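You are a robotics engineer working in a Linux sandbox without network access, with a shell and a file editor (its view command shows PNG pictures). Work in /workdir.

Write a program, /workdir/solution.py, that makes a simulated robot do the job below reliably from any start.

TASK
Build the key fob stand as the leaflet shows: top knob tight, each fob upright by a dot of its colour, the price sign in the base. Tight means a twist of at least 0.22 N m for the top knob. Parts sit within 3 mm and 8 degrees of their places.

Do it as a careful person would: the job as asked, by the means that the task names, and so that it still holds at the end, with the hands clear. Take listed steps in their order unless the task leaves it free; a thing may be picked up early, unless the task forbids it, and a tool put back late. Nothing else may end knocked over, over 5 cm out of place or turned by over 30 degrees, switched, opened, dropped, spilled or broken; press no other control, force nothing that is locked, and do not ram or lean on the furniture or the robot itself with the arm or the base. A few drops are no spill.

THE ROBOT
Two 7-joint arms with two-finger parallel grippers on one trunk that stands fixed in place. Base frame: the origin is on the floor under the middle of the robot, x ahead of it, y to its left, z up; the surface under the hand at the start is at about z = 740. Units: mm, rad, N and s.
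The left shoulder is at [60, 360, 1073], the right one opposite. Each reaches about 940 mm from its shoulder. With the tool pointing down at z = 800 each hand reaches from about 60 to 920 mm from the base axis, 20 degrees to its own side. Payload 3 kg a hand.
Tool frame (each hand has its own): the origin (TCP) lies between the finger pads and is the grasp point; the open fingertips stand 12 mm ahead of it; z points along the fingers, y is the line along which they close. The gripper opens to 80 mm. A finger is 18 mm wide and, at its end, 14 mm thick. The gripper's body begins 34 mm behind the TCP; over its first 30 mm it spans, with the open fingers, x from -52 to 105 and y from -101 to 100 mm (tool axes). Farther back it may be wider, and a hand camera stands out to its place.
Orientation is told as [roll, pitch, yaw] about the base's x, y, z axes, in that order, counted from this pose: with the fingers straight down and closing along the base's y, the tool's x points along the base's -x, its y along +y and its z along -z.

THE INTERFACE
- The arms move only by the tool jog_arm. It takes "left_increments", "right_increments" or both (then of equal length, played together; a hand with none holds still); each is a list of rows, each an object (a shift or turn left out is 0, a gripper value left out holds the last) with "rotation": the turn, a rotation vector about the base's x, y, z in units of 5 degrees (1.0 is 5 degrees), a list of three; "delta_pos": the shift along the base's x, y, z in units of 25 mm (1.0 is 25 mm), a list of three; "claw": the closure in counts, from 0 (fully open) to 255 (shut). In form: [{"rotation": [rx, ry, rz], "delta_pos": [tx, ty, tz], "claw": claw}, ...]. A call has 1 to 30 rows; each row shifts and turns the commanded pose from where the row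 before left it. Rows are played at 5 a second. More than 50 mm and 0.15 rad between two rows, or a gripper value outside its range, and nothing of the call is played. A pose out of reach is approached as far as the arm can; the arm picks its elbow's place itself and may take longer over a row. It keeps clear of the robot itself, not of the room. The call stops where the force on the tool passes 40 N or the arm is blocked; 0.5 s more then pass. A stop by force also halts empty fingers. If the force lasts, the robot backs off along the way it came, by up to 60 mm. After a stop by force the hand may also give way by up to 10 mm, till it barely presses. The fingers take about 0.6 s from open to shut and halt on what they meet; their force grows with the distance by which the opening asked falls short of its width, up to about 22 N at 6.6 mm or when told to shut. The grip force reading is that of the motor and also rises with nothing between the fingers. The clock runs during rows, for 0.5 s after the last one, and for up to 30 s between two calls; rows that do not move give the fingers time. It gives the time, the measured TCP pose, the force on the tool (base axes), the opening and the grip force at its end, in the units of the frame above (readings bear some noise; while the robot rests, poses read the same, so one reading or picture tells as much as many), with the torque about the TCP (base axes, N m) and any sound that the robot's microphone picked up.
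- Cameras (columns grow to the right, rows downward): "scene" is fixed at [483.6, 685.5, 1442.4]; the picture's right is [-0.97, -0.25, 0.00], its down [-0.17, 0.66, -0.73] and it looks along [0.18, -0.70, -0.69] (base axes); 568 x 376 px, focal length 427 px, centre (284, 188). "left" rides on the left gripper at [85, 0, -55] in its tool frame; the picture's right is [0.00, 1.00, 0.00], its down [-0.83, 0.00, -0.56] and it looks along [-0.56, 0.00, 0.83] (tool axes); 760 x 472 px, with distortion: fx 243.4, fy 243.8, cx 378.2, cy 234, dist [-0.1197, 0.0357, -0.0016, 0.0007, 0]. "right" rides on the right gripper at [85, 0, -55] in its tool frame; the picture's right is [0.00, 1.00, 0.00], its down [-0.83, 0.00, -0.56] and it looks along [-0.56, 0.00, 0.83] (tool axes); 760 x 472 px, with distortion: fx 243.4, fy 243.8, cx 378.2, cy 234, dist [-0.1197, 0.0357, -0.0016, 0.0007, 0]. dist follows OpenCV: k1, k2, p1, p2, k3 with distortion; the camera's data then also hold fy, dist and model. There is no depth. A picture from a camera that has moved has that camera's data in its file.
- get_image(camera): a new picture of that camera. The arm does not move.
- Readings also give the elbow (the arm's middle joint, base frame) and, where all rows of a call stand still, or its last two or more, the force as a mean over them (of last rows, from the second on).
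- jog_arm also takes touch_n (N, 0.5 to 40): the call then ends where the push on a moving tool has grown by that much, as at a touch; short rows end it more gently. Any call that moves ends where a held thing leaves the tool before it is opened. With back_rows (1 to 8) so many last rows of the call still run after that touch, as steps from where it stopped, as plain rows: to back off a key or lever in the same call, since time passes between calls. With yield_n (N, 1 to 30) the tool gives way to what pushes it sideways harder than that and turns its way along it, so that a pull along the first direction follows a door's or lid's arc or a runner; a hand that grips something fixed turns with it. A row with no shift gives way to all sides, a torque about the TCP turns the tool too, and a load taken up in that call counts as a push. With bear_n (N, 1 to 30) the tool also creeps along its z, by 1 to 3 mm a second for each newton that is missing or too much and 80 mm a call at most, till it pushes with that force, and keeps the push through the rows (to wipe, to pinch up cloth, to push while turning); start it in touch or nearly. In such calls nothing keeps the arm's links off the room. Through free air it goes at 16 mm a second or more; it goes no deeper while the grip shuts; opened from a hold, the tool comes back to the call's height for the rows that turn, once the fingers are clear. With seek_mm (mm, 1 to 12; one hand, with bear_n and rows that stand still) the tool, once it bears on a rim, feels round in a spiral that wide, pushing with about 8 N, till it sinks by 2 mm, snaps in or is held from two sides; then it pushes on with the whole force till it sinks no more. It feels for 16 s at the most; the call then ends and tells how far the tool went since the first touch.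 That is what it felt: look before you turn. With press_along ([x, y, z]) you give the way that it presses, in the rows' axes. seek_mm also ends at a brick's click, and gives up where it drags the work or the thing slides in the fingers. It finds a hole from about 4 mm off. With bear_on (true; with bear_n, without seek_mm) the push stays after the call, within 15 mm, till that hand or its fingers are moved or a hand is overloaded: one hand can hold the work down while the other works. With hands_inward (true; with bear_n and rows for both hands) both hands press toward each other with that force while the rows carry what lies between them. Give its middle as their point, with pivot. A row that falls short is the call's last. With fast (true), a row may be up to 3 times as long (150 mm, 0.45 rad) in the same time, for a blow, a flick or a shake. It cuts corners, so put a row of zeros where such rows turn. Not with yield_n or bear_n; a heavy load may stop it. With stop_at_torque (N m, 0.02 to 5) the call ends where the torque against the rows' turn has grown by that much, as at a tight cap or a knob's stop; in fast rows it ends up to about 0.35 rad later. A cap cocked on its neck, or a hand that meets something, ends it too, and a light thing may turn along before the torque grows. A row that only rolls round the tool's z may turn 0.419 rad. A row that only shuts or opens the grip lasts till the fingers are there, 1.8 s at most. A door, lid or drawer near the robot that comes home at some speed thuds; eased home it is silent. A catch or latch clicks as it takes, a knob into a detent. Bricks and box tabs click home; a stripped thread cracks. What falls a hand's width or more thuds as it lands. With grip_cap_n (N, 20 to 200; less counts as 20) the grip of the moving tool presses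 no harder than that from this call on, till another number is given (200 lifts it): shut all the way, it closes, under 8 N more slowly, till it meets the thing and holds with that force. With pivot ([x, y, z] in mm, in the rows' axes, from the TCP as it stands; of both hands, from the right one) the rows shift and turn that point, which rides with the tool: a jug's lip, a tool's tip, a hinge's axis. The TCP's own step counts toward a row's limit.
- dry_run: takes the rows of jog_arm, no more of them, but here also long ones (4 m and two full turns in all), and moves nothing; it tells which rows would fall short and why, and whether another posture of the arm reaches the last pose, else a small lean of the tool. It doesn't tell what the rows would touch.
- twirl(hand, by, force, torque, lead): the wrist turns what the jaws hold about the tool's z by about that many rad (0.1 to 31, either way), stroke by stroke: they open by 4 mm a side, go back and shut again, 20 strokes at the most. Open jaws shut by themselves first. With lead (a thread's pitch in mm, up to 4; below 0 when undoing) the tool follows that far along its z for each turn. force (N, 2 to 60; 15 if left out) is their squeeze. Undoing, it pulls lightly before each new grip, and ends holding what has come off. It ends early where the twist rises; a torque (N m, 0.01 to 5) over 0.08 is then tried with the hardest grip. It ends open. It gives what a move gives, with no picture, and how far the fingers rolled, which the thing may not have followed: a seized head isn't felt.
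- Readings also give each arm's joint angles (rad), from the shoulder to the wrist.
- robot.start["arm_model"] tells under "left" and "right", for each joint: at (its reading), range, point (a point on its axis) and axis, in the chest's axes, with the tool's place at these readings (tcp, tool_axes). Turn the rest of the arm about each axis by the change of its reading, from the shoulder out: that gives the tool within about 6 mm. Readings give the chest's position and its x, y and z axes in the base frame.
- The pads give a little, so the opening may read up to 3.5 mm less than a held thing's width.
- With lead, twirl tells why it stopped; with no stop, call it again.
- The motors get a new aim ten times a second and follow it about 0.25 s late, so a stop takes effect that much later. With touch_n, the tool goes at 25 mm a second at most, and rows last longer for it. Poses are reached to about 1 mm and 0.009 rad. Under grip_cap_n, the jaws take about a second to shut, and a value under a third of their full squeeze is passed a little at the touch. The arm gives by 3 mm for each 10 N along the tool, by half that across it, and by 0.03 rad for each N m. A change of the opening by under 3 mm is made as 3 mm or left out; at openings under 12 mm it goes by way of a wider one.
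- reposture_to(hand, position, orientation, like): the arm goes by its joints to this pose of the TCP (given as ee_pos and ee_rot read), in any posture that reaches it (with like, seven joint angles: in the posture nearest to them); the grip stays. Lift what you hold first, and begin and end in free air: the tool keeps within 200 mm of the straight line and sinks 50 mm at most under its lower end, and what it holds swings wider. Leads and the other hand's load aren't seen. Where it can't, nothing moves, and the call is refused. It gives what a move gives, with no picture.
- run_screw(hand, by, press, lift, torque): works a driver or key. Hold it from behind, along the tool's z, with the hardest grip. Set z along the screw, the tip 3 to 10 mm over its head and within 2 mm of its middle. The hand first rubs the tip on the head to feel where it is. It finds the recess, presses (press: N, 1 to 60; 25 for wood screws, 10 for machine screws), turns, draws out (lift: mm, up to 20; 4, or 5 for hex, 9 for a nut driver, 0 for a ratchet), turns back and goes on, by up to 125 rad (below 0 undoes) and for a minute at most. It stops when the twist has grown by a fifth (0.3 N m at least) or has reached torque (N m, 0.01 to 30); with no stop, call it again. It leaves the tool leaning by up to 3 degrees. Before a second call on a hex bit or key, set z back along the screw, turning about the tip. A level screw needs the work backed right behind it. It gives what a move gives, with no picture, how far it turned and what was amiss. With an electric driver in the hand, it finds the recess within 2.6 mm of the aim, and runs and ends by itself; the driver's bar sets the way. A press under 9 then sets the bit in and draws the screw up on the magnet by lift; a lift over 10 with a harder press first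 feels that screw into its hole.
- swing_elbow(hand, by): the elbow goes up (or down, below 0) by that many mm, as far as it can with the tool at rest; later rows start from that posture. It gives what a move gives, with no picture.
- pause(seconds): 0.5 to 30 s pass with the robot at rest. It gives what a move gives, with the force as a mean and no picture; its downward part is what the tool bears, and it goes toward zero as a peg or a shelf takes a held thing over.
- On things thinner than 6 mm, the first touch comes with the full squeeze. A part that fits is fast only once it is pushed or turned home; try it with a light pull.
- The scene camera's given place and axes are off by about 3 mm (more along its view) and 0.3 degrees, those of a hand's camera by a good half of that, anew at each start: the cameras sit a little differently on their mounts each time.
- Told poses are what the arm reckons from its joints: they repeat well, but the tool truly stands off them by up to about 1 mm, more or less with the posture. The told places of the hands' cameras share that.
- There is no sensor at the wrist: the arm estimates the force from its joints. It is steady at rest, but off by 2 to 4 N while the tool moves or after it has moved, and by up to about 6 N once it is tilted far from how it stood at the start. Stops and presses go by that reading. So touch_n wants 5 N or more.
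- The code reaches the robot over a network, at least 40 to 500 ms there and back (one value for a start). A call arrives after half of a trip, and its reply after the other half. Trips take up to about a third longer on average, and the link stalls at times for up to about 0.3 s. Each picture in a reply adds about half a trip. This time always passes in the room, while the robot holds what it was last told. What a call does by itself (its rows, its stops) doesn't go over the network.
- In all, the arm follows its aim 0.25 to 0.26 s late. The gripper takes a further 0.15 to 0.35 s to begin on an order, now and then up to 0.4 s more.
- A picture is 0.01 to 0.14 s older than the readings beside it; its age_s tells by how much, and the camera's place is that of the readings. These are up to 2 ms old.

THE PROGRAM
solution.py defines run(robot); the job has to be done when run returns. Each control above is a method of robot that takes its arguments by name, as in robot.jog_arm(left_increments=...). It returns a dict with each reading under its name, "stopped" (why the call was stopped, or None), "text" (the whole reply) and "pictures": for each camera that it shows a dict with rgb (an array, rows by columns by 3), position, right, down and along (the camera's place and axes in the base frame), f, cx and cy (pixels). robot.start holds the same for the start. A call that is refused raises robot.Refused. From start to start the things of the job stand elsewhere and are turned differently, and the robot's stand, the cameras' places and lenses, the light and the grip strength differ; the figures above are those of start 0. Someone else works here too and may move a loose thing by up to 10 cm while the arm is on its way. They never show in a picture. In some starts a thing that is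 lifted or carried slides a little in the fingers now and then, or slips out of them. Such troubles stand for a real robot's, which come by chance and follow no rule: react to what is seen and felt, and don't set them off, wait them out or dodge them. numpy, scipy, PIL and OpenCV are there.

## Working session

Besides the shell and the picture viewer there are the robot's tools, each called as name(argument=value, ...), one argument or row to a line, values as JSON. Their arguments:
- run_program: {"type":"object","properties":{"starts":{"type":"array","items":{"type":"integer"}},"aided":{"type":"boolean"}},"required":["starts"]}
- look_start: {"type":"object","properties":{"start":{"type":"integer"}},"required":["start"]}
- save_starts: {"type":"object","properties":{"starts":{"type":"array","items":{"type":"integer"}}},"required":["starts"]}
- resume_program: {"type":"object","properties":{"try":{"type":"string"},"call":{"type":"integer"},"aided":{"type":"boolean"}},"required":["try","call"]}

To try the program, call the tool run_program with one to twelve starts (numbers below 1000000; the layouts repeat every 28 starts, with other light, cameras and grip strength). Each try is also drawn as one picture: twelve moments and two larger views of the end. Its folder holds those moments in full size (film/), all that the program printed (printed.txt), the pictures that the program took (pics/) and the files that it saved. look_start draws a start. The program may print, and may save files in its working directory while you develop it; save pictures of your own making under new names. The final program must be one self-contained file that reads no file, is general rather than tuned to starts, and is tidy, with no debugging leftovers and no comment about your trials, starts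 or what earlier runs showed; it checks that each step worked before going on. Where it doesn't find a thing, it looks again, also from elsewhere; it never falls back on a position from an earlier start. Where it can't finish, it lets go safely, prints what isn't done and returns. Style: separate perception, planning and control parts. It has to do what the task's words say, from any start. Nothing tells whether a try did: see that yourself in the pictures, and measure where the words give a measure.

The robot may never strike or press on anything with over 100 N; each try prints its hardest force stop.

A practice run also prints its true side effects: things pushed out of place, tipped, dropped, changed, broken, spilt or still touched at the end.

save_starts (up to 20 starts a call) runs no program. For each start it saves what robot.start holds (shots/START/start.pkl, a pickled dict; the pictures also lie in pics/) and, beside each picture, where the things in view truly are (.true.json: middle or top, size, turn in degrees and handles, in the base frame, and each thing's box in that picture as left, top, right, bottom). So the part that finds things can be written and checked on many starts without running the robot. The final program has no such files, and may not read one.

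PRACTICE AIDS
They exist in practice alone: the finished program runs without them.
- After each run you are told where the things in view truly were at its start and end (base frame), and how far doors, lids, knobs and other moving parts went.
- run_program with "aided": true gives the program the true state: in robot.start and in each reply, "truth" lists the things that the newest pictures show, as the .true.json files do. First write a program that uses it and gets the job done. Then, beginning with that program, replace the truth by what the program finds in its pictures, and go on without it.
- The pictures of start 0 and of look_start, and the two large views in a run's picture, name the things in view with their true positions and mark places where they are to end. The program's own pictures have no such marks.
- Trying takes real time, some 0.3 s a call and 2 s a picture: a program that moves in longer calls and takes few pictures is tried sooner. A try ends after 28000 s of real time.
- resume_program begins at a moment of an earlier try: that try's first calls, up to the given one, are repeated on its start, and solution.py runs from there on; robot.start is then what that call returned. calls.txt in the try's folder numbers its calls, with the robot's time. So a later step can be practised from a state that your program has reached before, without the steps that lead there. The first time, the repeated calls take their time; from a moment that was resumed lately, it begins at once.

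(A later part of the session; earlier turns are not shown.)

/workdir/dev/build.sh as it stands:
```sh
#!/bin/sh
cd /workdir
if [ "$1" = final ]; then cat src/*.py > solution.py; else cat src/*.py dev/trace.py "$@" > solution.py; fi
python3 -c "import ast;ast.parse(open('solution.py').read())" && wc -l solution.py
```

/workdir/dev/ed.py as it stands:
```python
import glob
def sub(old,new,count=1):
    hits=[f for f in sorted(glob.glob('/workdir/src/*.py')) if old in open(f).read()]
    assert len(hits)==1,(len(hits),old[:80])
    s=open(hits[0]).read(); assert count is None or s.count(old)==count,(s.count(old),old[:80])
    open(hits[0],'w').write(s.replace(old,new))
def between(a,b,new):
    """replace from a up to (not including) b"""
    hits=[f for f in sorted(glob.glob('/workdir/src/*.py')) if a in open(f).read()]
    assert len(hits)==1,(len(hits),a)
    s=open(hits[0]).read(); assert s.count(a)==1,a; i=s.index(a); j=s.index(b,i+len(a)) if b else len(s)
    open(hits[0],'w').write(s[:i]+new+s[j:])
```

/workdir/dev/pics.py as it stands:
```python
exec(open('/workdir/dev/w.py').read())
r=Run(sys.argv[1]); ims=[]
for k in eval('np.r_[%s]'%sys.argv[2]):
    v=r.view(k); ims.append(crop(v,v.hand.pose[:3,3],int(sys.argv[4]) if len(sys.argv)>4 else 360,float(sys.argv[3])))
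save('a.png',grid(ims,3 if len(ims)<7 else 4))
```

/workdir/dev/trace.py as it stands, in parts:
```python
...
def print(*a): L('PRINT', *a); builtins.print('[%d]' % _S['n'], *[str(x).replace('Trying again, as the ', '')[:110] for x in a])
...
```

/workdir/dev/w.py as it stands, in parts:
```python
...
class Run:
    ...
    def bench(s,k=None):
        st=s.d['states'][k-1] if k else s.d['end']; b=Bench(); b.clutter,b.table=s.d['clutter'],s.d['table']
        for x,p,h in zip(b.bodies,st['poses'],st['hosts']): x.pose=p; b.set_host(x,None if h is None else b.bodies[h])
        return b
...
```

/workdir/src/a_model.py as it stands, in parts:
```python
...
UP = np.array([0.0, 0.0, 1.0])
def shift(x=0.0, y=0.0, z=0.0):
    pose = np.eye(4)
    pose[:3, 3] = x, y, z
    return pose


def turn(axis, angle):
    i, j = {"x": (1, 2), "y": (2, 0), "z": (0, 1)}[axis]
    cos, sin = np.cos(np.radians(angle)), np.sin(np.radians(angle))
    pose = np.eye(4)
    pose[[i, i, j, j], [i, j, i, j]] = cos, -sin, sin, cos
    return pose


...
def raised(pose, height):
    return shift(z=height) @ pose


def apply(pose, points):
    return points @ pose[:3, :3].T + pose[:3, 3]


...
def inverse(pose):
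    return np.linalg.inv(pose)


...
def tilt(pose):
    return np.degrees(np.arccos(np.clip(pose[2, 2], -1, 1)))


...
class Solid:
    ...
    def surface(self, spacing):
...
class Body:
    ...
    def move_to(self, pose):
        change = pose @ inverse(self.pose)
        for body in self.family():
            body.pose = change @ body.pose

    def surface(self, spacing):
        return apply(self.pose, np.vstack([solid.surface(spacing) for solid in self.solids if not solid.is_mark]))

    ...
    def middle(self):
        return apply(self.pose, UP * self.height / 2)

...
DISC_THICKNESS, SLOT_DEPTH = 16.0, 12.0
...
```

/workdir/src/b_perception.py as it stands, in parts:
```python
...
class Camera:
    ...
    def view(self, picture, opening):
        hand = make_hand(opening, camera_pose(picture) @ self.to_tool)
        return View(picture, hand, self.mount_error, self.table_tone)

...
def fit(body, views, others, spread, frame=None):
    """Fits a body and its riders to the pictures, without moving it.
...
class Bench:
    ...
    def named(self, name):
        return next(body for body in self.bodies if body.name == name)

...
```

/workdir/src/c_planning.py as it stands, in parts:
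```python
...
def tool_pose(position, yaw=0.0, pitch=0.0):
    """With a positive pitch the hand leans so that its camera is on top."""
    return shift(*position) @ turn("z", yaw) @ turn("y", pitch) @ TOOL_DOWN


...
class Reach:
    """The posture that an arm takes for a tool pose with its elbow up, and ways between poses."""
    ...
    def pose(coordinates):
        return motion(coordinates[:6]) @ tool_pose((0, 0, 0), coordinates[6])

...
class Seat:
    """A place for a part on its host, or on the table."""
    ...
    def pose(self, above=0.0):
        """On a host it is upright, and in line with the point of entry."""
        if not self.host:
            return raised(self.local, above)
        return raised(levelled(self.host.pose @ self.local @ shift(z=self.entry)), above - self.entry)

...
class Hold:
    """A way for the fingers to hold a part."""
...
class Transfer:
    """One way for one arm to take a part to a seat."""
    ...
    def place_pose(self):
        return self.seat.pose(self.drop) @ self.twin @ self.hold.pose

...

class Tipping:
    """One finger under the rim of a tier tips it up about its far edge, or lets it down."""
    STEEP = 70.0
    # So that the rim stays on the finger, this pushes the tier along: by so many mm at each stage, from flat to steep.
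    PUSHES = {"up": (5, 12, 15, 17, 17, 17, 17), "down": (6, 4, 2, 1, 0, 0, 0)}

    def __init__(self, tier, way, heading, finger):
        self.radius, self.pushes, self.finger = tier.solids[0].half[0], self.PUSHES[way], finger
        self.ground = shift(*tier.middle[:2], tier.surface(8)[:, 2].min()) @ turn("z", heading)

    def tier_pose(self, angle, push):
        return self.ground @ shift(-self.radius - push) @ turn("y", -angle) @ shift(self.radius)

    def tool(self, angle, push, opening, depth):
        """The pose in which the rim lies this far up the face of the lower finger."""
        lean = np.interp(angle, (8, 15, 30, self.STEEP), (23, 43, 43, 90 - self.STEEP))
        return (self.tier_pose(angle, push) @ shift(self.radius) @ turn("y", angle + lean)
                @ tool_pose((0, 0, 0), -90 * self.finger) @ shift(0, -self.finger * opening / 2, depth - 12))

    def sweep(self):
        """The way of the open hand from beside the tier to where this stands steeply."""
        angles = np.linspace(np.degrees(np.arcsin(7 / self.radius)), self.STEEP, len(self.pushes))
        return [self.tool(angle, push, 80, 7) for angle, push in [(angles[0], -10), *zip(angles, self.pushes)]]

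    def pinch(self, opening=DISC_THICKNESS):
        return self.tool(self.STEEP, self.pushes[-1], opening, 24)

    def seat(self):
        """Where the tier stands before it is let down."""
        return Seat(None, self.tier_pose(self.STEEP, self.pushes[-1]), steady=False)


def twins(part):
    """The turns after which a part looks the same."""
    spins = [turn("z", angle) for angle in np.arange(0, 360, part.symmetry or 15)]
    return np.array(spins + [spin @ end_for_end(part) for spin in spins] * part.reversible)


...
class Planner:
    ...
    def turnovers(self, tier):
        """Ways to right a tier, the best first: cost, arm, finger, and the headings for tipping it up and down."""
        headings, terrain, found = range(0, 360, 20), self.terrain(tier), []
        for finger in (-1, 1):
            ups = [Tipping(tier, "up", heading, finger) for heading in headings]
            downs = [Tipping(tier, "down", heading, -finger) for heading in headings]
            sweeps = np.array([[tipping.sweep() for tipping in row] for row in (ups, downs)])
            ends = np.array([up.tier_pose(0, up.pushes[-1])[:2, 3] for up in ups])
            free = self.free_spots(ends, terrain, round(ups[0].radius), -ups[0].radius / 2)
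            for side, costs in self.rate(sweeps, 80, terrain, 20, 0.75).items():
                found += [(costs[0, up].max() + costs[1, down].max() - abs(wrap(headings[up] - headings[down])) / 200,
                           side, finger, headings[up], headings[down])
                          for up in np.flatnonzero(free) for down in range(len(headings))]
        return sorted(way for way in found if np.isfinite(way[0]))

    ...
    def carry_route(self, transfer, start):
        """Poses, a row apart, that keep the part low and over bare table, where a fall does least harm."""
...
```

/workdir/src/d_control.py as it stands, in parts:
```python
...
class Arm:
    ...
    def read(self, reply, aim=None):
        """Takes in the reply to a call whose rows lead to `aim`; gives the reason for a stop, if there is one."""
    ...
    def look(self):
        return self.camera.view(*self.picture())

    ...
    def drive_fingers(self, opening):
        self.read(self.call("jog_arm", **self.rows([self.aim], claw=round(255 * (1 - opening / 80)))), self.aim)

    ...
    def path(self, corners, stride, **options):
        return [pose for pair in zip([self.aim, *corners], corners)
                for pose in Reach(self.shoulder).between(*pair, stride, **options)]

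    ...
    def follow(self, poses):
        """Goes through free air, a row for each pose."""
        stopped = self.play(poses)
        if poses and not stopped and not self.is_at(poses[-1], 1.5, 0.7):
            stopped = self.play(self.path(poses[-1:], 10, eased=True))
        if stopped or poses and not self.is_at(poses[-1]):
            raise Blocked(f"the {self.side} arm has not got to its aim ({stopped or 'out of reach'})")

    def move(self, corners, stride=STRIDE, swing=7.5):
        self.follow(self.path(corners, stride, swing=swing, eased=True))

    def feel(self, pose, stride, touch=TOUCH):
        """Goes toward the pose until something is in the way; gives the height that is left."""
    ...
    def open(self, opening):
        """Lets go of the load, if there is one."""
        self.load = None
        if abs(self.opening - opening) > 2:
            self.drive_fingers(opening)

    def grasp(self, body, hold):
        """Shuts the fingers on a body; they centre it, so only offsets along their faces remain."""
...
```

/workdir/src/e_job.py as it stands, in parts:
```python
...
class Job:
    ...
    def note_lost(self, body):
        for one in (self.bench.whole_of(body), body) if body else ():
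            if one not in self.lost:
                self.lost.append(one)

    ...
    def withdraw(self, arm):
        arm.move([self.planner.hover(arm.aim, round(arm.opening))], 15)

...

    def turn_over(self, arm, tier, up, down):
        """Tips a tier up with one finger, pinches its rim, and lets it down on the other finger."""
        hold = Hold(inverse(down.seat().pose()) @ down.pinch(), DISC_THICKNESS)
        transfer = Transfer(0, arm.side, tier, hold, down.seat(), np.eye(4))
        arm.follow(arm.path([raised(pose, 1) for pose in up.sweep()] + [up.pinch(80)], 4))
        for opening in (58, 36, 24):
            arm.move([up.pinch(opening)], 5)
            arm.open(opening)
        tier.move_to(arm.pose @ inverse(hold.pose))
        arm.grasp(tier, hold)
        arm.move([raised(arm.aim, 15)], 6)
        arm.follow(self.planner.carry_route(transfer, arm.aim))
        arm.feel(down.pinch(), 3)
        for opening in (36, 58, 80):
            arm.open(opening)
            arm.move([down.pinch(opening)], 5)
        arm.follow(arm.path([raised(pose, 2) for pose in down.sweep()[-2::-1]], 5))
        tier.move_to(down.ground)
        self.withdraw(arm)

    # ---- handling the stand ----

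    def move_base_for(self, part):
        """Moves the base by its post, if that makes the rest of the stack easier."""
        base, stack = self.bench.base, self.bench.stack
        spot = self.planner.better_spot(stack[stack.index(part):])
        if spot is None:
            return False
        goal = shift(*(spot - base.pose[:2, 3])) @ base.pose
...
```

```bash
cd /workdir && cut -c1-120 runs/036_start82/log.txt | grep -v pic | head -20;  python3 dev/pics.py 036_start82 1:7 170
```

```text
   0     0  PRINT [(np.float64(2.5221219753889508), 'right', -1, 260, 140)]
   1   367  jog r 6  [ 824.  -345.5  782.1] [ 23.   -0.3 -50.2] F [ 0.7  0.  -1.2] Tz 0.20 w 79.6 q [-0.079  0.956  0.10
   2   369   jog r 8 {'touch_n': 6.0} [ 824.3 -345.3  773. ] [ 22.9  -0.3 -50.2] F [ 0.1 -0.2  1.3] Tz -0.06 w 79.4 q [-
   2   369  = feel [ 823.5 -345.3  771.2   23.    -0.   -50. ] -> 1.77
   2   369  PRINT left -1.231769392737533 [ 824.3 -345.3  773.    22.9   -0.3  -50.2]
   3   370  jog r 1  [ 824.4 -345.5  773.1] [ 23.    0.1 -50.2] F [ 0.4 -0.3  1.6] Tz -0.03 w 79.4 q [-0.082  0.981  0.1
   4   372  jog r 4  [ 823.4 -345.6  773.1] [ 23.1   0.1 -50.2] F [ 0.7 -0.8 -0.3] Tz -0.13 w 79.6 q [-0.086  0.977  0.1
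   5   373  jog r 4  [ 834.8 -335.8  773. ] [ 23.    0.1 -49.7] F [ 0.7  0.  -0.5] Tz -0.14 w 79.6 q [-0.063  1.012  0.0
   6   374  jog r 1  [ 834.9 -335.7  775.1] [ 23.1   0.1 -50.2] F [ 0.9  0.  -1.1] Tz -0.03 w 79.6 q [-0.061  1.007  0.0
   8   376  jog r 4  [ 835.7 -334.9  789.9] [ 32.9   0.  -50.3] F [ 1.6  0.8 -0.7] Tz -0.07 w 79.6 q [-0.209  0.984  0.2
  10   378  jog r 4  [ 836.6 -333.7  804.6] [ 43.3  -0.1 -50.2] F [ 1.7 -0.9 -1.4] Tz 0.22 w 79.6 q [-0.414  1.023  0.55
  12   381  jog r 6  [ 844.7 -327.1  824.9] [ 43.    0.1 -49.8] F [-0.1 -0.4 -2.6] Tz -0.02 w 79.7 q [-0.375  0.988  0.5
  14   383  jog r 6  [ 857.4 -317.8  838.3] [ 37.9   0.  -49.9] F [ 1.3  1.4 -2.1] Tz 0.11 w 79.6 q [-0.234  0.953  0.35
  16   386  jog r 6  [ 870.6 -305.9  850.9] [ 32.    0.2 -49.9] F [ 0.3  0.8 -1.6] Tz -0.06 w 79.6 q [-0.105  0.956  0.2
  17   386  PRINT practice step done
  17   386  > finish
  18   386   dry 13 every row is in reach
  19   391   jog r 20  [ 390.2 -540.  1080.1] [ 0.1 -0.2 -0.2] F [ 1.1  0.1 -0.3] Tz -0.15 w 79.6 q [-0.459 -0.545 -0.03
  19   391  PRINT Not done: small tier not in place, orange sleeve not in place, knob not in place, red fob not in place
```

View /workdir/tmp/a.png

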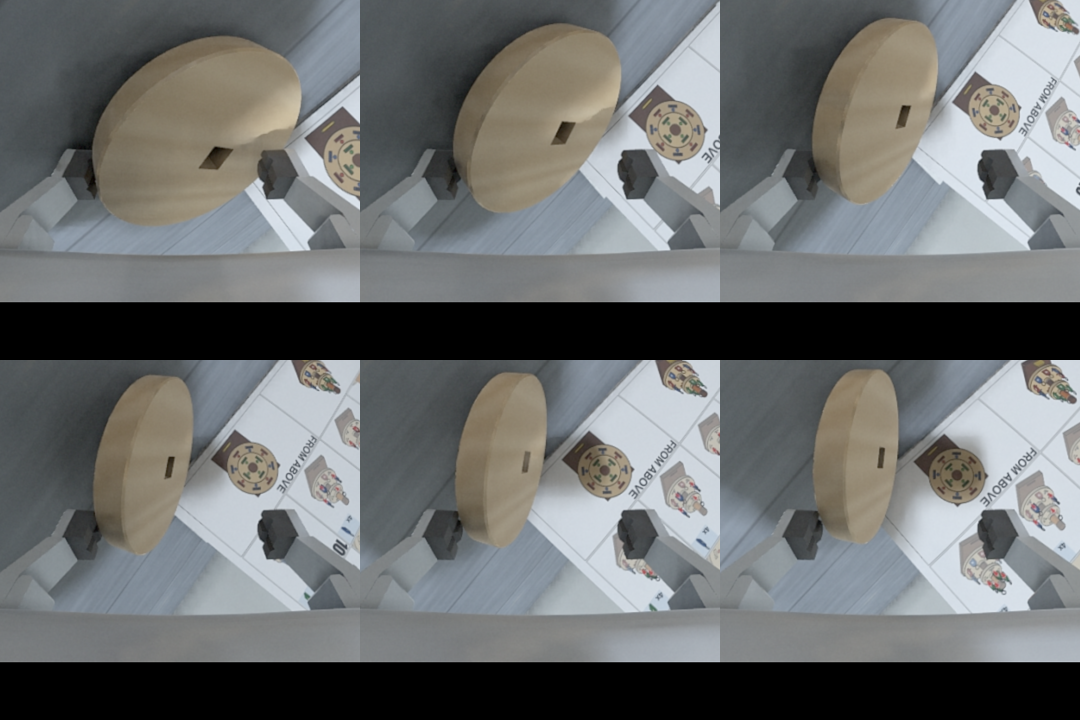

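```bash
cd /workdir && cat > tmp/code.txt <<'EOF'
job.withdraw(job.arms['right']); job.note_lost(b.named('small tier'))
EOF
python3 dev/mkresume.py 033_start82 12 "$(cat tmp/code.txt)" "b.named('small tier') in job.seated or _S['n']>140"
```

```text
2437 solution.py
```

resume_program(
  try="033_start82",
  call=165,
)

```text
start 82: the program ran to its end; ended at 692 s after 147 calls; force stops 0; side effects: none; picture: runs/037_start82/film.png
truly, at the start (base frame, mm): stand base middle [783.0, -149.0, 847.0], turned -107.0 degrees; short sleeve middle [625.0, -117.0, 750.0], turned 84.0 degrees; long sleeve middle [612.0, -207.0, 767.0], turned 72.0 degrees; orange sleeve middle [716.0, 71.0, 762.0], turned 57.0 degrees; large tier middle [882.0, 98.0, 755.0], turned 75.0 degrees; small tier middle [806.0, -350.0, 755.0], turned -80.0 degrees; red key fob middle [586.0, -316.0, 778.0], turned -103.0 degrees; blue key fob middle [572.0, -376.0, 778.0], turned -103.0 degrees; red key fob middle [625.0, -325.0, 778.0], turned -103.0 degrees; blue key fob middle [612.0, -385.0, 778.0], turned -103.0 degrees; red key fob middle [664.0, -333.0, 778.0], turned -103.0 degrees; blue key fob middle [651.0, -394.0, 778.0], turned -103.0 degrees; red key fob middle [703.0, -342.0, 778.0], turned -103.0 degrees; blue key fob middle [690.0, -403.0, 778.0], turned -103.0 degrees; green key fob middle [559.0, -437.0, 778.0], turned -103.0 degrees; green key fob middle [598.0, -446.0, 778.0], turned -103.0 degrees
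truly, at the end (base frame, mm): stand base middle [710.0, -63.0, 847.0], turned -105.0 degrees; long sleeve middle [740.0, -71.0, 841.0], turned 81.0 degrees; orange sleeve middle [716.0, 71.0, 762.0], turned 57.0 degrees; large tier middle [739.0, -71.0, 799.0], turned 79.0 degrees; small tier middle [828.0, -210.0, 755.0], turned -48.0 degrees; red key fob middle [586.0, -316.0, 778.0], turned -103.0 degrees; blue key fob middle [572.0, -376.0, 778.0], turned -103.0 degrees; red key fob middle [625.0, -325.0, 778.0], turned -103.0 degrees; blue key fob middle [612.0, -385.0, 778.0], turned -103.0 degrees; red key fob middle [664.0, -333.0, 778.0], turned -103.0 degrees; blue key fob middle [651.0, -394.0, 778.0], turned -103.0 degrees; red key fob middle [703.0, -342.0, 778.0], turned -103.0 degrees; blue key fob middle [690.0, -403.0, 778.0], turned -103.0 degrees; green key fob middle [559.0, -437.0, 778.0], turned -103.0 degrees; green key fob middle [598.0, -446.0, 778.0], turned -103.0 degrees; green key fob middle [637.0, -454.0, 778.0], turned -103.0 degrees
[32] fingers have missed the small tier.
[67] fingers have missed the small tier.
[145] practice step done
[147] Not done: small tier not in place, orange sleeve not in place, knob not in place, red fob not in place, red fo
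calls 147 pics 26 sim 692.2 real 312 heard []
```

```bash
cd /workdir && grep -v "pic \|dry" runs/037_start82/log.txt | sed -e 's/ q \[.*\] / /' | cut -c1-140 | sed -n '8,105p'; grep search runs/037_start82/log.txt | cut -c1-140
```

```text
  16   391  = choose -> None
  16   391  = choose -> None
  16   391  = better_spot [small tier,orange sleeve,knob] -> None
  18   406  jog r 17  [ 842.7 -355.5  806.9] [ 22.9   0.2 -10. ] F [ 1.   1.2 -0.1] Tz -0.02 w 79.6   
  20   408  jog r 1  [ 841.8 -356.   807. ] [ 22.9   0.1 -10. ] F [ 1.2  1.4 -0.1] Tz 0.01 w 79.6   
  21   413   jog r 24 {'touch_n': 6.0} [ 841.8 -355.8  772.9] [ 22.6   0.1 -10.1] F [-0.7  0.9  3.2] Tz -0.14 w 79.4   
  21   413  = feel [ 841.4 -355.8  771.2   23.     0.   -10. ] -> 1.67
  22   414  jog r 1  [ 841.8 -355.8  772.9] [ 22.6   0.1 -10.1] F [-0.7  1.   3.1] Tz -0.14 w 79.4   
  23   421  jog r 30  [ 853.1 -298.6  845.7] [ 33.5  -0.1 -10. ] F [ 1.2  0.6 -1.4] Tz 0.02 w 79.6   
  24   425  jog r 18  [ 859.6 -250.4  846.7] [19.8 -0.1 -9.8] F [1.  0.2 0. ] Tz 0.14 w 79.6   
  25   427  jog r 6  [ 857.8 -260.9  842.6] [19.8 -0.1 -9.8] F [ 1.5  0.6 -0.3] Tz -0.05 w 79.6   
  26   429  jog r 1  [ 857.8 -260.9  842.4] [19.8 -0.1 -9.8] F [ 1.7  0.6 -0.1] Tz -0.04 w 57.6   
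  27   431  jog r 6  [ 856.5 -271.2  839.9] [19.8 -0.1 -9.8] F [ 1.2  0.3 -0.3] Tz 0.10 w 57.6   
  28   432  jog r 1  [ 856.5 -271.1  839.4] [19.8 -0.1 -9.8] F [1.7 0.2 0. ] Tz 0.22 w 35.6   
  29   434  jog r 5  [ 855.4 -276.7  837.2] [20.3  0.  -9.8] F [ 1.1 -0.1  0.1] Tz -0.07 w 35.6   
  30   435  jog r 1  [ 855.4 -276.6  837.2] [20.3  0.  -9.8] F [ 1.2 -0.1  0. ] Tz -0.08 w 24.7   
  31   436  jog r 1  [ 855.4 -276.6  837.2] [20.3  0.  -9.8] F [ 1.1 -0.1  0.1] Tz -0.08 w 0.0   
  32   438  jog r 1  [ 855.4 -276.7  837.2] [20.3  0.  -9.8] F [ 1.1 -0.2  0. ] Tz -0.08 w 30.1   
  32   438  PRINT Trying again, as the fingers have missed the small tier.
  32   438  > find small tier
  34   441   jog r 13  [ 827.4 -272.2  909.5] [ 0.  -0.3  6.6] F [ 0.6 -0.1  0.3] Tz -0.14 w 30.1   
  35   443   jog r 1  [ 827.4 -272.2  909.2] [ 0.  -0.3  6.5] F [ 0.7 -0.1  0.2] Tz -0.14 w 79.9   
  38   447   jog r 12  [ 830.4 -296.5  910.4] [-4.3 -2.4 66.4] F [ 1.1 -0.1  0.2] Tz -0.16 w 79.9   
  41   453   jog r 12  [ 822.1 -289.9  845.2] [-0.2  0.   5.3] F [ 1.2 -0.3  0.5] Tz -0.05 w 79.9   
  44   456   jog r 12  [ 831.7 -315.3  910.5] [-4.3 -2.4 65.4] F [ 1.1 -1.3  0. ] Tz -0.02 w 79.9   
  47   462   jog r 20  [ 835.2 -261.7  846. ] [  0.    0.1 -54.8] F [-0.5 -0.2  0.4] Tz -0.03 w 79.9   
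  48   463   jog r 1  [ 835.1 -263.3  844.2] [  0.    0.1 -54.7] F [-0.1  0.2  0.8] Tz -0.03 w 79.9   
  49   463  = choose -> None
  49   463  = choose -> None
  49   463  = better_spot [small tier,orange sleeve,knob] -> None
  51   480  jog r 25  [ 829.6 -269.3  815.7] [-23.   -0.2  49.8] F [ 1.  -0.4  1.1] Tz 0.04 w 79.9   
  52   481  jog r 1  [ 829.7 -268.2  817.1] [-23.   -0.2  50.3] F [ 1.1 -0.7  1.5] Tz -0.12 w 79.9   
  54   482  jog r 1  [ 829.4 -267.2  816.6] [-23.   -0.2  50.4] F [ 1.2 -0.7  1.2] Tz -0.09 w 79.9   
  55   489   jog r 30 {'touch_n': 6.0} [ 829.5 -267.4  772.9] [-22.9  -0.2  50.4] F [ 1.3 -2.1  2.6] Tz 0.04 w 79.9   
  56   490   jog r 1 {'touch_n': 6.0} [ 829.5 -267.5  772.8] [-22.8   0.1  50. ] F [ 0.3 -2.6  6.6] Tz 0.01 w 79.6   
  56   490  = feel [ 829.8 -267.5  771.2  -23.     0.    50. ] -> 1.57
  57   491  jog r 1  [ 829.5 -267.5  772.7] [-22.7   0.1  50.1] F [ 0.9 -2.3  5.3] Tz 0.01 w 79.7   
  58   498  jog r 30  [ 874.6 -305.1  845.2] [-33.3  -0.1  50.1] F [1.2 0.1 1.3] Tz -0.10 w 79.9   
  59   502  jog r 18  [ 911.2 -335.3  847. ] [-20.    0.2  50. ] F [ 1.8  0.3 -0.1] Tz -0.07 w 79.9   
  60   504  jog r 6  [ 903.4 -328.8  843.1] [-20.    0.2  50. ] F [ 1.2 -0.5  0.3] Tz -0.01 w 79.9   
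  61   505  jog r 1  [ 903.8 -329.1  842.8] [-20.    0.2  50. ] F [ 1.  -0.3  0.4] Tz 0.05 w 58.0   
  62   507  jog r 6  [ 896.2 -322.1  839.6] [-20.    0.2  50. ] F [ 0.5  0.4 -0.2] Tz -0.05 w 58.0   
  63   509  jog r 1  [ 896.3 -322.2  839.8] [-20.    0.2  50. ] F [ 0.5  0.5 -0.1] Tz -0.05 w 36.0   
  64   510  jog r 5  [ 891.4 -318.7  837.4] [-20.    0.2  50. ] F [ 0.5  0.4 -0.6] Tz -0.03 w 36.0   
  65   512  jog r 1  [ 891.4 -318.8  837.2] [-20.    0.2  50. ] F [ 0.5  0.3 -0.6] Tz -0.02 w 23.9   
  66   513  jog r 1  [ 891.4 -318.8  837.2] [-20.    0.2  50. ] F [ 0.6  0.4 -0.5] Tz -0.03 w 0.0   
  67   515  jog r 1  [ 891.4 -318.8  837.2] [-20.    0.2  50. ] F [ 0.5  0.4 -0.6] Tz -0.03 w 30.1   
  67   515  PRINT Trying again, as the fingers have missed the small tier.
  67   515  > find small tier
  69   521   jog r 24  [ 852.9 -326.2  906.4] [ 0.1 -5.2  2.5] F [ 1.3 -0.8  0.6] Tz 0.02 w 30.1   
  70   523   jog r 1  [ 852.8 -326.1  906.6] [ 0.1 -5.2  2.5] F [ 1.3 -0.7  0.7] Tz 0.02 w 79.9   
  73   527   jog r 12  [ 854.4 -352.6  905.3] [-8.8 -4.9 62.6] F [0.5 1.3 0.7] Tz -0.04 w 79.9   
  76   532   jog r 12  [ 841.3 -310.8  841.6] [ 0.1 -5.2  3.4] F [ 0.2 -0.9  0.6] Tz -0.10 w 79.9   
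  79   536   jog r 12  [ 849.6 -336.8  842. ] [-9.  -5.  63.8] F [ 2.  -0.2 -0.5] Tz -0.03 w 79.9   
  82   541   jog r 20  [ 855.7 -284.2  843.9] [  4.5  -2.5 -56.6] F [ 0.3 -0.4  1.1] Tz -0.01 w 79.9   
  83   541  = choose -> None
  83   541  = choose -> None
  83   541  = better_spot [small tier,orange sleeve,knob] -> None
  85   559  jog r 21  [ 878.5 -309.   809.2] [  0.  -20.1  30. ] F [ 2.  -0.9  0.7] Tz 0.18 w 79.9   
  86   561  jog r 1  [ 878.5 -309.   809.2] [  0.  -20.1  30. ] F [ 2.1 -0.9  0.7] Tz 0.19 w 0.0   
  88   562  jog r 1  [ 878.5 -308.9  809.2] [  0.  -20.1  30. ] F [ 2.  -0.9  0.6] Tz 0.18 w 0.0   
  89   567   jog r 19 {'touch_n': 6.0} [ 879.4 -308.8  785.2] [  0.  -20.1  30. ] F [0.6 1.2 1. ] Tz -0.32 w 0.0 stopped in row 19 (right ha
  90   568   jog r 1  [ 879.4 -308.7  787.4] [  0.  -20.1  30. ] F [1.  1.6 0.4] Tz -0.16 w 0.0   
  91   570   jog r 4 {'touch_n': 6.0} [ 879.2 -308.6  785.2] [  0.  -20.1  30. ] F [1.  1.1 0.4] Tz 0.10 w 0.0 stopped in row 4 (right hand)
  91   570  = feel [ 879.  -308.9  781.9   -0.   -20.    30. ] -> 3.35
  92   571  jog r 1  [ 879.2 -308.6  785.2] [  0.  -20.1  30. ] F [0.8 1.2 0.2] Tz 0.07 w 0.0   
  93   575  jog r 16 {'bear_n': 15, 'press_along': [0, 0, -1]} [ 837.8 -233.3  785.3] [ -0.4 -20.6  29.9] F [ 3.7 -4.4 15.9] Tz 0.06 w 0.0  
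  94   577  jog r 5  [ 833.9 -229.8  798.5] [ -0.1 -20.1  29.8] F [ 0.3 -0.1 -0.8] Tz -0.10 w 0.0   
  95   579  jog r 5  [ 838.1 -233.2  810.1] [ -0.3 -20.6  29.9] F [-0.1  0.1 -0.2] Tz -0.11 w 0.0   
  95   579  > find small tier
  97   582   jog r 10  [ 803.9 -236.3  910.7] [0.1 0.2 9.7] F [-0.1  1.3 -1. ] Tz -0.10 w 0.0   
  98   583   jog r 1  [ 804.  -236.6  909.9] [0.1 0.3 9.7] F [ 0.1  1.1 -0.1] Tz -0.03 w 79.6   
 101   587   jog r 11  [ 822.7 -260.1  909.6] [-0.1  0.2 69.4] F [ 0.  -0.9  1.4] Tz -0.15 w 79.6   
 104   592   jog r 12  [ 803.6 -235.7  844.4] [0.1 0.1 9.6] F [-0.2 -0.7 -0.4] Tz 0.01 w 79.6   
 107   596   jog r 12  [ 823.5 -258.6  844.9] [-0.1 -0.2 69.5] F [ 0.7 -0.2  0. ] Tz -0.20 w 79.6   
 110   602   jog r 20  [ 814.  -207.1  844.2] [  0.    0.2 -50.8] F [ 0.4  0.2 -0.4] Tz 0.12 w 79.6   
 111   602  = choose -> None
 111   602  = choose -> None
 111   602  = better_spot [small tier,orange sleeve,knob] -> None
 113   614  jog r 16  [ 828.  -261.6  806.3] [ 22.9   0.  -10.1] F [1.5 0.7 0.5] Tz 0.04 w 79.6   
 115   616  jog r 1  [ 828.  -261.7  806.5] [ 22.9   0.  -10.1] F [1.4 0.7 0.6] Tz 0.05 w 79.6   
 116   621   jog r 24 {'touch_n': 6.0} [ 828.5 -261.   772.8] [ 22.7   0.  -10.2] F [0.7 0.7 3.3] Tz -0.05 w 79.4   
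 116   621  = feel [ 828.5 -260.8  771.2   23.     0.   -10. ] -> 1.57
 117   622  jog r 1  [ 828.5 -260.9  772.7] [ 22.7   0.  -10.2] F [0.7 0.8 3.1] Tz -0.07 w 79.4   
 118   629  jog r 30  [ 838.7 -203.8  845. ] [33.4 -0.3 -9.9] F [ 0.6  0.2 -0.2] Tz -0.04 w 79.6   
 119   633  jog r 18  [ 848.1 -155.   846.8] [ 19.8   0.3 -10.1] F [1.  0.2 0.5] Tz -0.07 w 79.6   
 120   635  jog r 6  [ 845.1 -165.9  843.3] [ 20.   -0.2 -10.1] F [0.7 0.3 0.3] Tz 0.05 w 79.6   
 121   636  jog r 1  [ 845.1 -165.9  843.2] [ 20.   -0.2 -10.1] F [0.8 0.3 0.3] Tz 0.06 w 57.6   
 122   638  jog r 6  [ 844.2 -175.8  839.2] [ 20.   -0.2 -10.1] F [0.7 1.1 0.4] Tz 0.02 w 57.8   
 123   640  jog r 1  [ 843.3 -175.7  839.1] [ 19.8   0.3 -10.1] F [1.1 1.1 0.6] Tz 0.00 w 35.6   
 124   642  jog r 5  [ 843.  -181.7  836.6] [ 19.8   0.3 -10.1] F [ 1.3  0.6 -0.3] Tz -0.07 w 35.6   
 125   643  jog r 1  [ 842.9 -181.5  836.5] [19.9  0.  -9.7] F [1.2 0.8 0. ] Tz -0.09 w 23.8   
 126   644  jog r 1  [ 843.  -181.6  836.8] [19.9 -0.1 -9.7] F [0.7 0.8 0.4] Tz -0.02 w 16.0   
 127   646  jog r 6  [ 842.3 -181.3  852.1] [19.9  0.  -9.7] F [-0.1  1.7 -2.2] Tz -0.11 w 16.0   
 128   652  jog r 23  [ 848.8 -207.6  853.7] [-19.7   0.5 149.7] F [-0.3 -3.1  4.6] Tz -0.05 w 15.7   
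 129   654  jog r 4  [ 849.3 -207.2  853.6] [-20.   -0.2 150.2] F [ 0.5 -4.6  8.2] Tz 0.15 w 15.7   
 130   655   jog r 6 {'touch_n': 6.0} [ 848.9 -206.   852.5] [-20.1  -0.2 150.2] F [ 0.9 -1.  -2. ] Tz 0.07 w 15.7 stopped in row 3 (right h
 130   655  = feel [ 848.4 -205.6  835.8  -20.     0.   150. ] -> 16.73
   7   375   search small tier pic 2 2 True [ 846.9 -325.7  755. ] z [-0.0, -0.0, -1.0] xz -0.00 None
  16   391   search small tier pic 5 3 True [ 846.6 -325.9  755. ] z [-0.0, 0.0, -1.0] xz -0.00 None
  39   447   search small tier pic 8 2 True [ 852.8 -287.4  755. ] z [-0.0, -0.0, -1.0] xz -0.00 None
  49   463   search small tier pic 11 3 True [ 852.6 -287.7  755. ] z [-0.0, 0.0, -1.0] xz -0.00 None
  74   527   search small tier pic 14 2 True [ 878.8 -309.1  755. ] z [-0.0, -0.0, -1.0] xz -0.00 None
  83   541   search small tier pic 17 3 True [ 878.7 -309.3  755. ] z [-0.0, 0.0, -1.0] xz -0.00 None
 102   587   search small tier pic 20 2 True [ 833.5 -230.4  755. ] z [-0.0, -0.0, -1.0] xz -0.00 None
 111   602   search small tier pic 23 3 True [ 833.4 -230.8  755. ] z [-0.0, 0.0, -1.0] xz -0.00 None
 145   686   search small tier pic 26 2 True [ 829.2 -209.4  755. ] z [0.0, 0.0, 1.0] xz -0.00 None
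```

View /workdir/runs/037_start82/film.png

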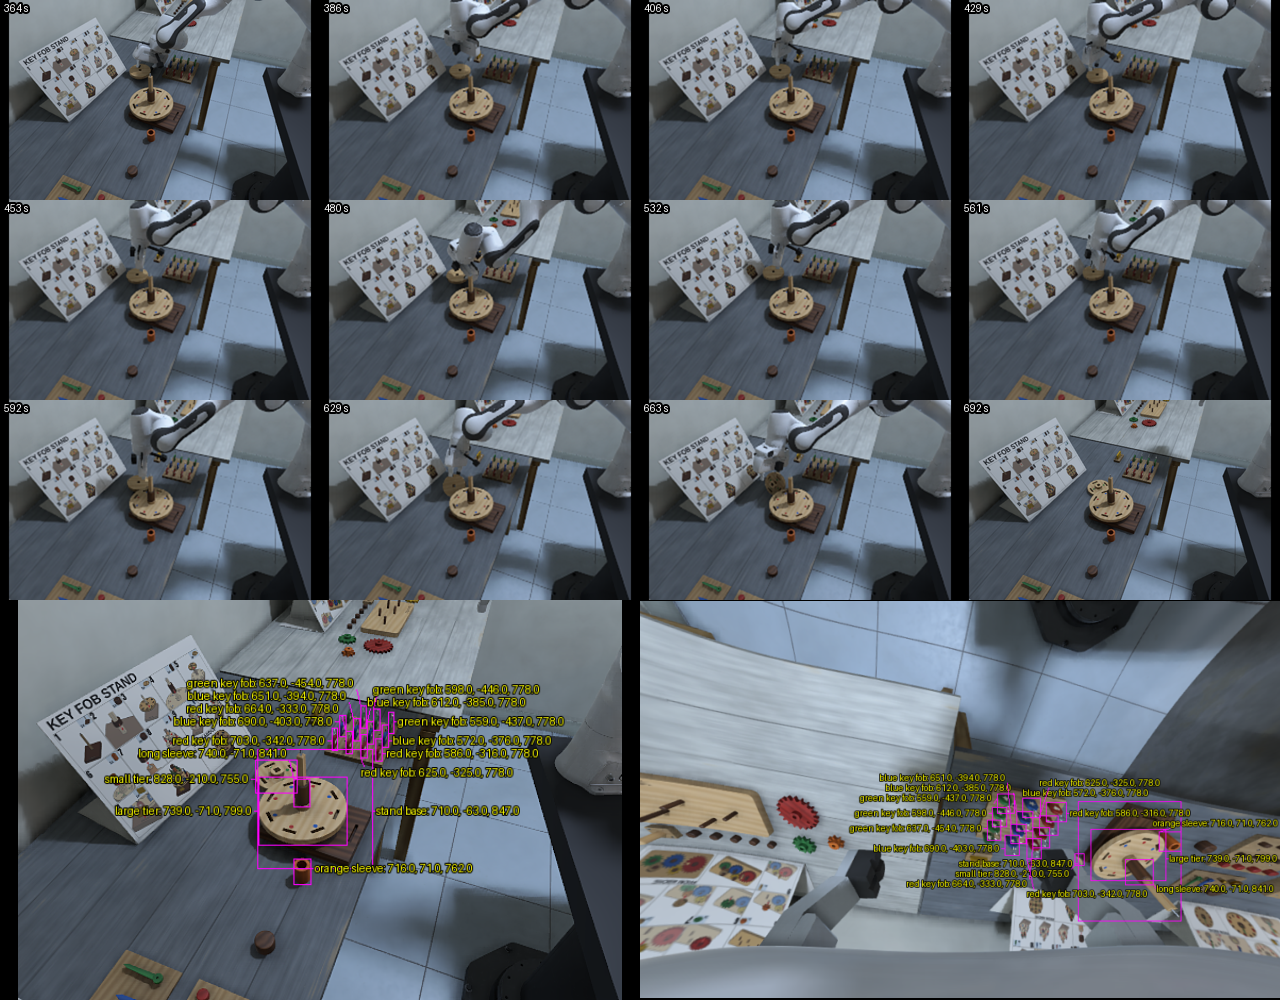

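```bash
cd /workdir && grep -n "^def fit" -A32 src/b_perception.py; cat > tmp/t.py <<'EOF'
exec(open('/workdir/dev/w.py').read())
r=Run('036_start82')
for k,(a,p) in enumerate([(7,5),(12,9),(17.7,12),(28,15),(38.6,17),(49,17),(59.5,17)][:6],1):
    v=r.view(k); B=r.bench(k); t=B.named('small tier'); p0=t.pose.copy()
    up=Tipping(t,'up',220,-1); best=[]
    for aa in (0,10,20,30,40,50,60):
      for pp in (5,15,25):
        t.move_to(up.tier_pose(aa,pp)@shift(z=16+max(0,14-aa*.7))@turn('x',180))
        for sp in (8,3):
            P,s=fit(t,[v],[],np.array([sp]*3+[sp]*3,float)); t.move_to(P)
        best.append((s,P))
    s,P=max(best,key=lambda x:x[0])
    ang=np.radians(np.arange(360)); rim=apply(P,np.c_[56*np.cos(ang),56*np.sin(ang),16+0*ang]); loc=apply(inverse(v.hand.pose),rim)
    near=loc[(abs(loc[:,0])<9)&(rim[:,2]>=rim[:,2].mean()-1)]; i=np.argmin(near[:,2]) if k>1 else np.argmax(abs(near[:,1])*(abs(near[:,1])<50))
    print(k,'sup %.2f'%s,'tilt %.1f'%(180-tilt(P)),'rim in tool',near[i],'low',rim[:,2].min().round(1),'centre',apply(inverse(up.ground),apply(P,16*UP)),'lowest pt',apply(inverse(up.ground),rim[np.argmin(rim[:,2])]))
EOF
python3 tmp/t.py
```

```text
193:def fit(body, views, others, spread, frame=None):
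194-    """Fits a body and its riders to the pictures, without moving it.
195-
196-    `spread` tells how far it may be off along and about the axes of `frame` (by default those of
197-    the base, at the body). Gives the pose and the share of the visible edges that bear it out.
198-    """
199-    family, start, spread = body.family(), body.pose, np.array(spread, float)
200-    frame = shift(*start[:3, 3]) if frame is None else frame
201-    others = [other for other in others if other not in family]
202-    total, reach, weight = np.zeros(6), 2 * spread[:3].max() + 1, ()
203-    for _ in range(5):
204-        found = [measure_edges(view, family, Scene(family + others + [view.hand]), reach) for view in views]
205-        edges = Edges(*(np.vstack([getattr(one, name) for one in found]) for name in Edges.__annotations__))
206-        if len(edges.points) < 8:
207-            weight = ()
208-            break
209-        step, weight = solve_edges(edges, frame, spread, total, reach * np.median(length(edges.gradient)) / 2)
210-        total += step
211-        body.move_to(frame @ motion(total) @ inverse(frame) @ start)
212-        reach = max(reach / 3, 1.5)
213-        if length(step) < 0.25:
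214-            break
215-    pose = body.pose
216-    body.move_to(start)
217-    return pose, float(np.mean(weight)) if len(weight) else 0.0
218-
219-
220-class TopView:
221-    """Several pictures laid over one grid of the table, at any height."""
222-
223-    def __init__(self, views, area=WORK_AREA, cell=CELL):
224-        self.views, self.cell = views, cell
225-        self.grid = np.stack(np.mgrid[area[0]:area[1]:cell, area[2]:area[3]:cell], -1)
1 sup 0.84 tilt 1.0 rim in tool [ -0.31 -39.66   4.95] low 752.9 centre [-5.83  0.47 14.55] lowest pt [-61.36  -6.76  13.6 ]
2 sup 0.85 tilt 7.6 rim in tool [  0.33 -39.75   6.03] low 748.3 centre [-11.22   0.37  16.5 ] lowest pt [-66.73   0.06   9.05]
3 sup 0.81 tilt 16.7 rim in tool [ -1.3  -39.5    5.62] low 741.5 centre [-15.75   0.57  18.35] lowest pt [-69.35  -1.66   2.28]
4 sup 0.87 tilt 28.2 rim in tool [ -0.8  -39.75   7.67] low 739.0 centre [-23.22   0.07  26.17] lowest pt [-72.58   0.83  -0.27]
5 sup 0.88 tilt 36.2 rim in tool [ -0.07 -39.78  11.05] low 739.2 centre [-34.35   0.52  33.05] lowest pt [-79.53   1.54  -0.03]
6 sup 0.88 tilt 46.2 rim in tool [  1.29 -39.75  11.63] low 739.2 centre [-42.43  -1.57  40.28] lowest pt [-81.2   -2.64  -0.11]
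```

```bash
cd /workdir && cat > tmp/e1.py <<'EOF'
exec(open('/workdir/dev/ed.py').read())
between('class Tipping:', 'def twins(part):', '''class Tipping:
    """One finger under the rim of a tier tips it up about its far edge, or lets it down."""
    STEEP = 48.0
    # For each stage from flat to steep: the lean of the hand, how far up the finger the rim lies,
    # and how far the finger has pushed the tier along so as not to lose it.
    LEANS, DEPTHS = (23, 50, 52, 90 - STEEP), (7, 7, 10, 24)
    PUSHES = {"up": (5, 12, 14, 14), "down": (6, 4, 2, 0)}

    def __init__(self, tier, way, heading, finger):
        self.radius, self.pushes, self.finger = tier.solids[0].half[0], self.PUSHES[way], finger
        self.angles = np.linspace(np.degrees(np.arcsin(7 / self.radius)), self.STEEP, len(self.pushes))
        self.ground = shift(*tier.middle[:2], tier.surface(8)[:, 2].min()) @ turn("z", heading)

    def tier_pose(self, stage):
        hinge = self.ground @ shift(-self.radius - self.pushes[stage])
        return hinge @ turn("y", -self.angles[stage]) @ shift(self.radius)

    def tool(self, stage, opening=80):
        rim = self.tier_pose(stage) @ shift(self.radius) @ turn("y", self.angles[stage] + self.LEANS[stage])
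        return (rim @ tool_pose((0, 0, 0), -90 * self.finger)
                @ shift(0, -self.finger * opening / 2, self.DEPTHS[stage] - 12))

    def sweep(self):
        """The way of the open hand from beside the tier to where this stands steeply."""
        poses = [self.tool(stage) for stage in range(len(self.angles))]
        return [shift(*15 * self.ground[:3, 0]) @ poses[0], *poses]


''')
sub("ends = np.array([up.tier_pose(0, up.pushes[-1])[:2, 3] for up in ups])","ends = np.array([apply(up.ground, np.array([-25, 0, 0]))[:2] for up in ups])")
sub("terrain, 20, 0.75).items()","terrain, 20, 0.85).items()")
between('    def turn_over(self', '    # ---- handling the stand ----', '''    def turn_over(self, arm, tier, up, down):
        """Tips a tier up with one finger, pinches its rim, and lets it down on the other finger."""
        seat = Seat(None, down.tier_pose(-1))
        hold = Hold(inverse(seat.pose()) @ down.tool(-1, DISC_THICKNESS), DISC_THICKNESS)
        transfer = Transfer(0, arm.side, tier, hold, seat, np.eye(4))
        arm.follow(arm.path([raised(pose, 1) for pose in up.sweep()], 5))
        tier.move_to(arm.pose @ inverse(hold.pose))
        arm.grasp(tier, hold)
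        arm.follow(self.planner.carry_route(transfer, arm.aim))
        arm.feel(raised(transfer.place_pose(), -3), 3)
        arm.open(80)
        arm.follow(arm.path([raised(pose, 3) for pose in down.sweep()[2::-1]], 5))
        tier.move_to(down.ground)
        self.withdraw(arm)

''')
EOF
python3 tmp/e1.py
cat > tmp/code.txt <<'EOF'
def test(job=job,b=b):
    arm=job.arms['right']; t=b.named('small tier'); f=-1 if arm.pose[2,1]>0 else 1
    W=job.planner.turnovers(t); print(len(W),W[:1])
    up=Tipping(t,'up',220,f)
    arm.move([raised(arm.aim,8),raised(up.sweep()[0],8)])
    left=arm.feel(raised(up.sweep()[0],-3),1.5)-3
    t.move_to(raised(t.pose,left+0.5)); arm.move([raised(arm.aim,0.5)])
    up=Tipping(t,'up',220,f); S=[raised(p,1) for p in up.sweep()]
    arm.follow(arm.path(S[:3],5)); arm.look()
    for p in [S[3],Reach(arm.shoulder).between(S[3],S[4],100,5.1)[0],S[4]]:
        arm.follow(arm.path([p],5)); arm.look()
    arm.drive_fingers(0); arm.look()
    arm.move([raised(arm.aim,20)],5); arm.look()
test()
EOF
python3 dev/mkresume.py 033_start82 12 "$(cat tmp/code.txt)" True; sed -i "s/r=Run('036_start82')/r=Run(sys.argv[1])/" tmp/t.py
```

```text
2428 solution.py
```

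resume_program(
  try="033_start82",
  call=165,
)

```text
start 82: the program ran to its end; ended at 390 s after 18 calls; force stops 0; side effects: none; picture: runs/038_start82/film.png
truly, at the start (base frame, mm): stand base middle [783.0, -149.0, 847.0], turned -107.0 degrees; short sleeve middle [625.0, -117.0, 750.0], turned 84.0 degrees; long sleeve middle [612.0, -207.0, 767.0], turned 72.0 degrees; orange sleeve middle [716.0, 71.0, 762.0], turned 57.0 degrees; large tier middle [882.0, 98.0, 755.0], turned 75.0 degrees; small tier middle [806.0, -350.0, 755.0], turned -80.0 degrees; red key fob middle [586.0, -316.0, 778.0], turned -103.0 degrees; blue key fob middle [572.0, -376.0, 778.0], turned -103.0 degrees; red key fob middle [625.0, -325.0, 778.0], turned -103.0 degrees; blue key fob middle [612.0, -385.0, 778.0], turned -103.0 degrees; red key fob middle [664.0, -333.0, 778.0], turned -103.0 degrees; blue key fob middle [651.0, -394.0, 778.0], turned -103.0 degrees; red key fob middle [703.0, -342.0, 778.0], turned -103.0 degrees; blue key fob middle [690.0, -403.0, 778.0], turned -103.0 degrees; green key fob middle [559.0, -437.0, 778.0], turned -103.0 degrees; green key fob middle [598.0, -446.0, 778.0], turned -103.0 degrees
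truly, at the end (base frame, mm): stand base middle [712.0, -68.0, 847.0], turned -107.0 degrees; long sleeve middle [741.0, -77.0, 841.0], turned 76.0 degrees; orange sleeve middle [716.0, 71.0, 762.0], turned 57.0 degrees; large tier middle [740.0, -77.0, 799.0], turned 73.0 degrees; small tier middle [870.0, -303.0, 755.0], turned -177.0 degrees; red key fob middle [586.0, -316.0, 778.0], turned -103.0 degrees; blue key fob middle [572.0, -376.0, 778.0], turned -103.0 degrees; red key fob middle [625.0, -325.0, 778.0], turned -103.0 degrees; blue key fob middle [612.0, -385.0, 778.0], turned -103.0 degrees; red key fob middle [664.0, -333.0, 778.0], turned -103.0 degrees; blue key fob middle [651.0, -394.0, 778.0], turned -103.0 degrees; red key fob middle [703.0, -342.0, 778.0], turned -103.0 degrees; blue key fob middle [690.0, -403.0, 778.0], turned -103.0 degrees; green key fob middle [559.0, -437.0, 778.0], turned -103.0 degrees; green key fob middle [598.0, -446.0, 778.0], turned -103.0 degrees; green key fob middle [637.0, -454.0, 778.0], turned -103.0 degrees
[0] 45 [(np.float64(2.0719624849040303), 'right', 1, 140, 220)]
[16] practice step done
[18] Not done: small tier not in place, orange sleeve not in place, knob not in place, red fob not in place, red fo
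calls 18 pics 6 sim 390.2 real 27 heard []
```

```bash
cd /workdir && cut -c1-100 runs/038_start82/log.txt | grep -v pic | head -13;  python3 tmp/t.py 038_start82
```

```text
   0     0  PRINT 45 [(np.float64(2.0719624849040303), 'right', 1, 140, 220)]
   1   367  jog r 6  [ 824.2 -345.   782.3] [ 23.1  -0.3 -50.2] F [ 1.2 -0.4 -1.4] Tz 0.17 w 79.6 q 
   2   369   jog r 8 {'touch_n': 6.0} [ 823.8 -344.9  773.1] [ 22.9  -0.2 -50.3] F [-0.9  0.3  1.4] 
   2   369  = feel [ 823.5 -345.3  771.2   23.    -0.   -50. ] -> 1.87
   3   370  jog r 1  [ 823.9 -344.9  773.1] [ 22.9  -0.2 -50.3] F [-1.1  0.2  1.3] Tz -0.06 w 79.6 q
   4   374  jog r 13  [ 835.3 -335.8  812.2] [ 50.2   0.  -49.6] F [ 1.3  0.9 -1.4] Tz 0.07 w 79.7 q
   5   374  jog r 1  [ 835.4 -336.6  814.2] [ 50.2   0.1 -50.1] F [ 2.3  0.6 -1.7] Tz 0.03 w 79.7 q 
   7   377  jog r 6  [ 847.7 -326.2  835.7] [ 51.7   0.1 -50. ] F [ 2.1 -0.1 -1. ] Tz 0.03 w 79.7 q 
   9   379  jog r 4  [ 859.  -315.6  839.3] [ 47.3   0.  -49.9] F [ 1.4 -0.4 -1.5] Tz 0.15 w 79.7 q 
  11   381  jog r 4  [ 871.9 -305.4  841.5] [ 41.9   0.2 -49.9] F [ 0.1 -0.8 -2. ] Tz 0.09 w 79.7 q 
  13   383  jog r 1  [ 871.8 -305.4  841.6] [ 41.9   0.2 -49.9] F [ 0.2 -0.4 -1.9] Tz 0.16 w 0.0 q [
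  15   385  jog r 7  [ 871.3 -305.   861.2] [ 41.9   0.2 -49.9] F [ 0.5  0.6 -1.5] Tz -0.12 w 0.0 q 
  16   385  PRINT practice step doneTraceback (most recent call last):
  File "/workdir/tmp/t.py", line 8, in <module>
    t.move_to(up.tier_pose(aa,pp)@shift(z=16+max(0,14-aa*.7))@turn('x',180))
              ~~~~~~~~~~~~^^^^^^^
TypeError: Tipping.tier_pose() takes 2 positional arguments but 3 were given
```

```bash
cd /workdir && sed -i "s/up.tier_pose(aa,pp)/up.ground@shift(-56-pp)@turn('y',-aa)@shift(56)/" tmp/t.py && sed -i "s/near=loc\[(abs(loc\[:,0\])<9)&(rim\[:,2\]>=rim\[:,2\].mean()-1)\]; i=.*/near=loc; i=np.argmin(length(loc-(0,-40,5)))/" tmp/t.py && cp tmp/t.py dev/t17.py && python3 tmp/t.py 038_start82
```

```text
1 sup 0.83 tilt 21.1 rim in tool [  0.22 -39.77   6.44] low 739.1 centre [-16.24   0.27  19.88] lowest pt [-68.47  -0.76  -0.3 ]
2 sup 0.87 tilt 32.7 rim in tool [ -0.47 -39.95   7.66] low 739.2 centre [-28.83   0.52  30.02] lowest pt [-75.97   1.01  -0.2 ]
3 sup 0.89 tilt 35.2 rim in tool [ -0.47 -39.8    9.11] low 739.2 centre [-41.44   0.28  32.06] lowest pt [-87.22   0.02  -0.18]
4 sup 0.88 tilt 37.0 rim in tool [  0.3  -39.8   11.65] low 739.1 centre [-55.48   0.54  33.47] lowest pt [-100.21    0.26   -0.22]
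5 sup 0.90 tilt 0.5 rim in tool [ -1.17 -99.87  27.82] low 753.4 centre [-32.6   -1.39  14.58] lowest pt [-70.54  39.79  14.05]
6 sup 0.90 tilt 0.6 rim in tool [  -0.32 -113.39   42.73] low 752.7 centre [-32.52  -1.62  13.87] lowest pt [-64.14  44.59  13.3 ]
```

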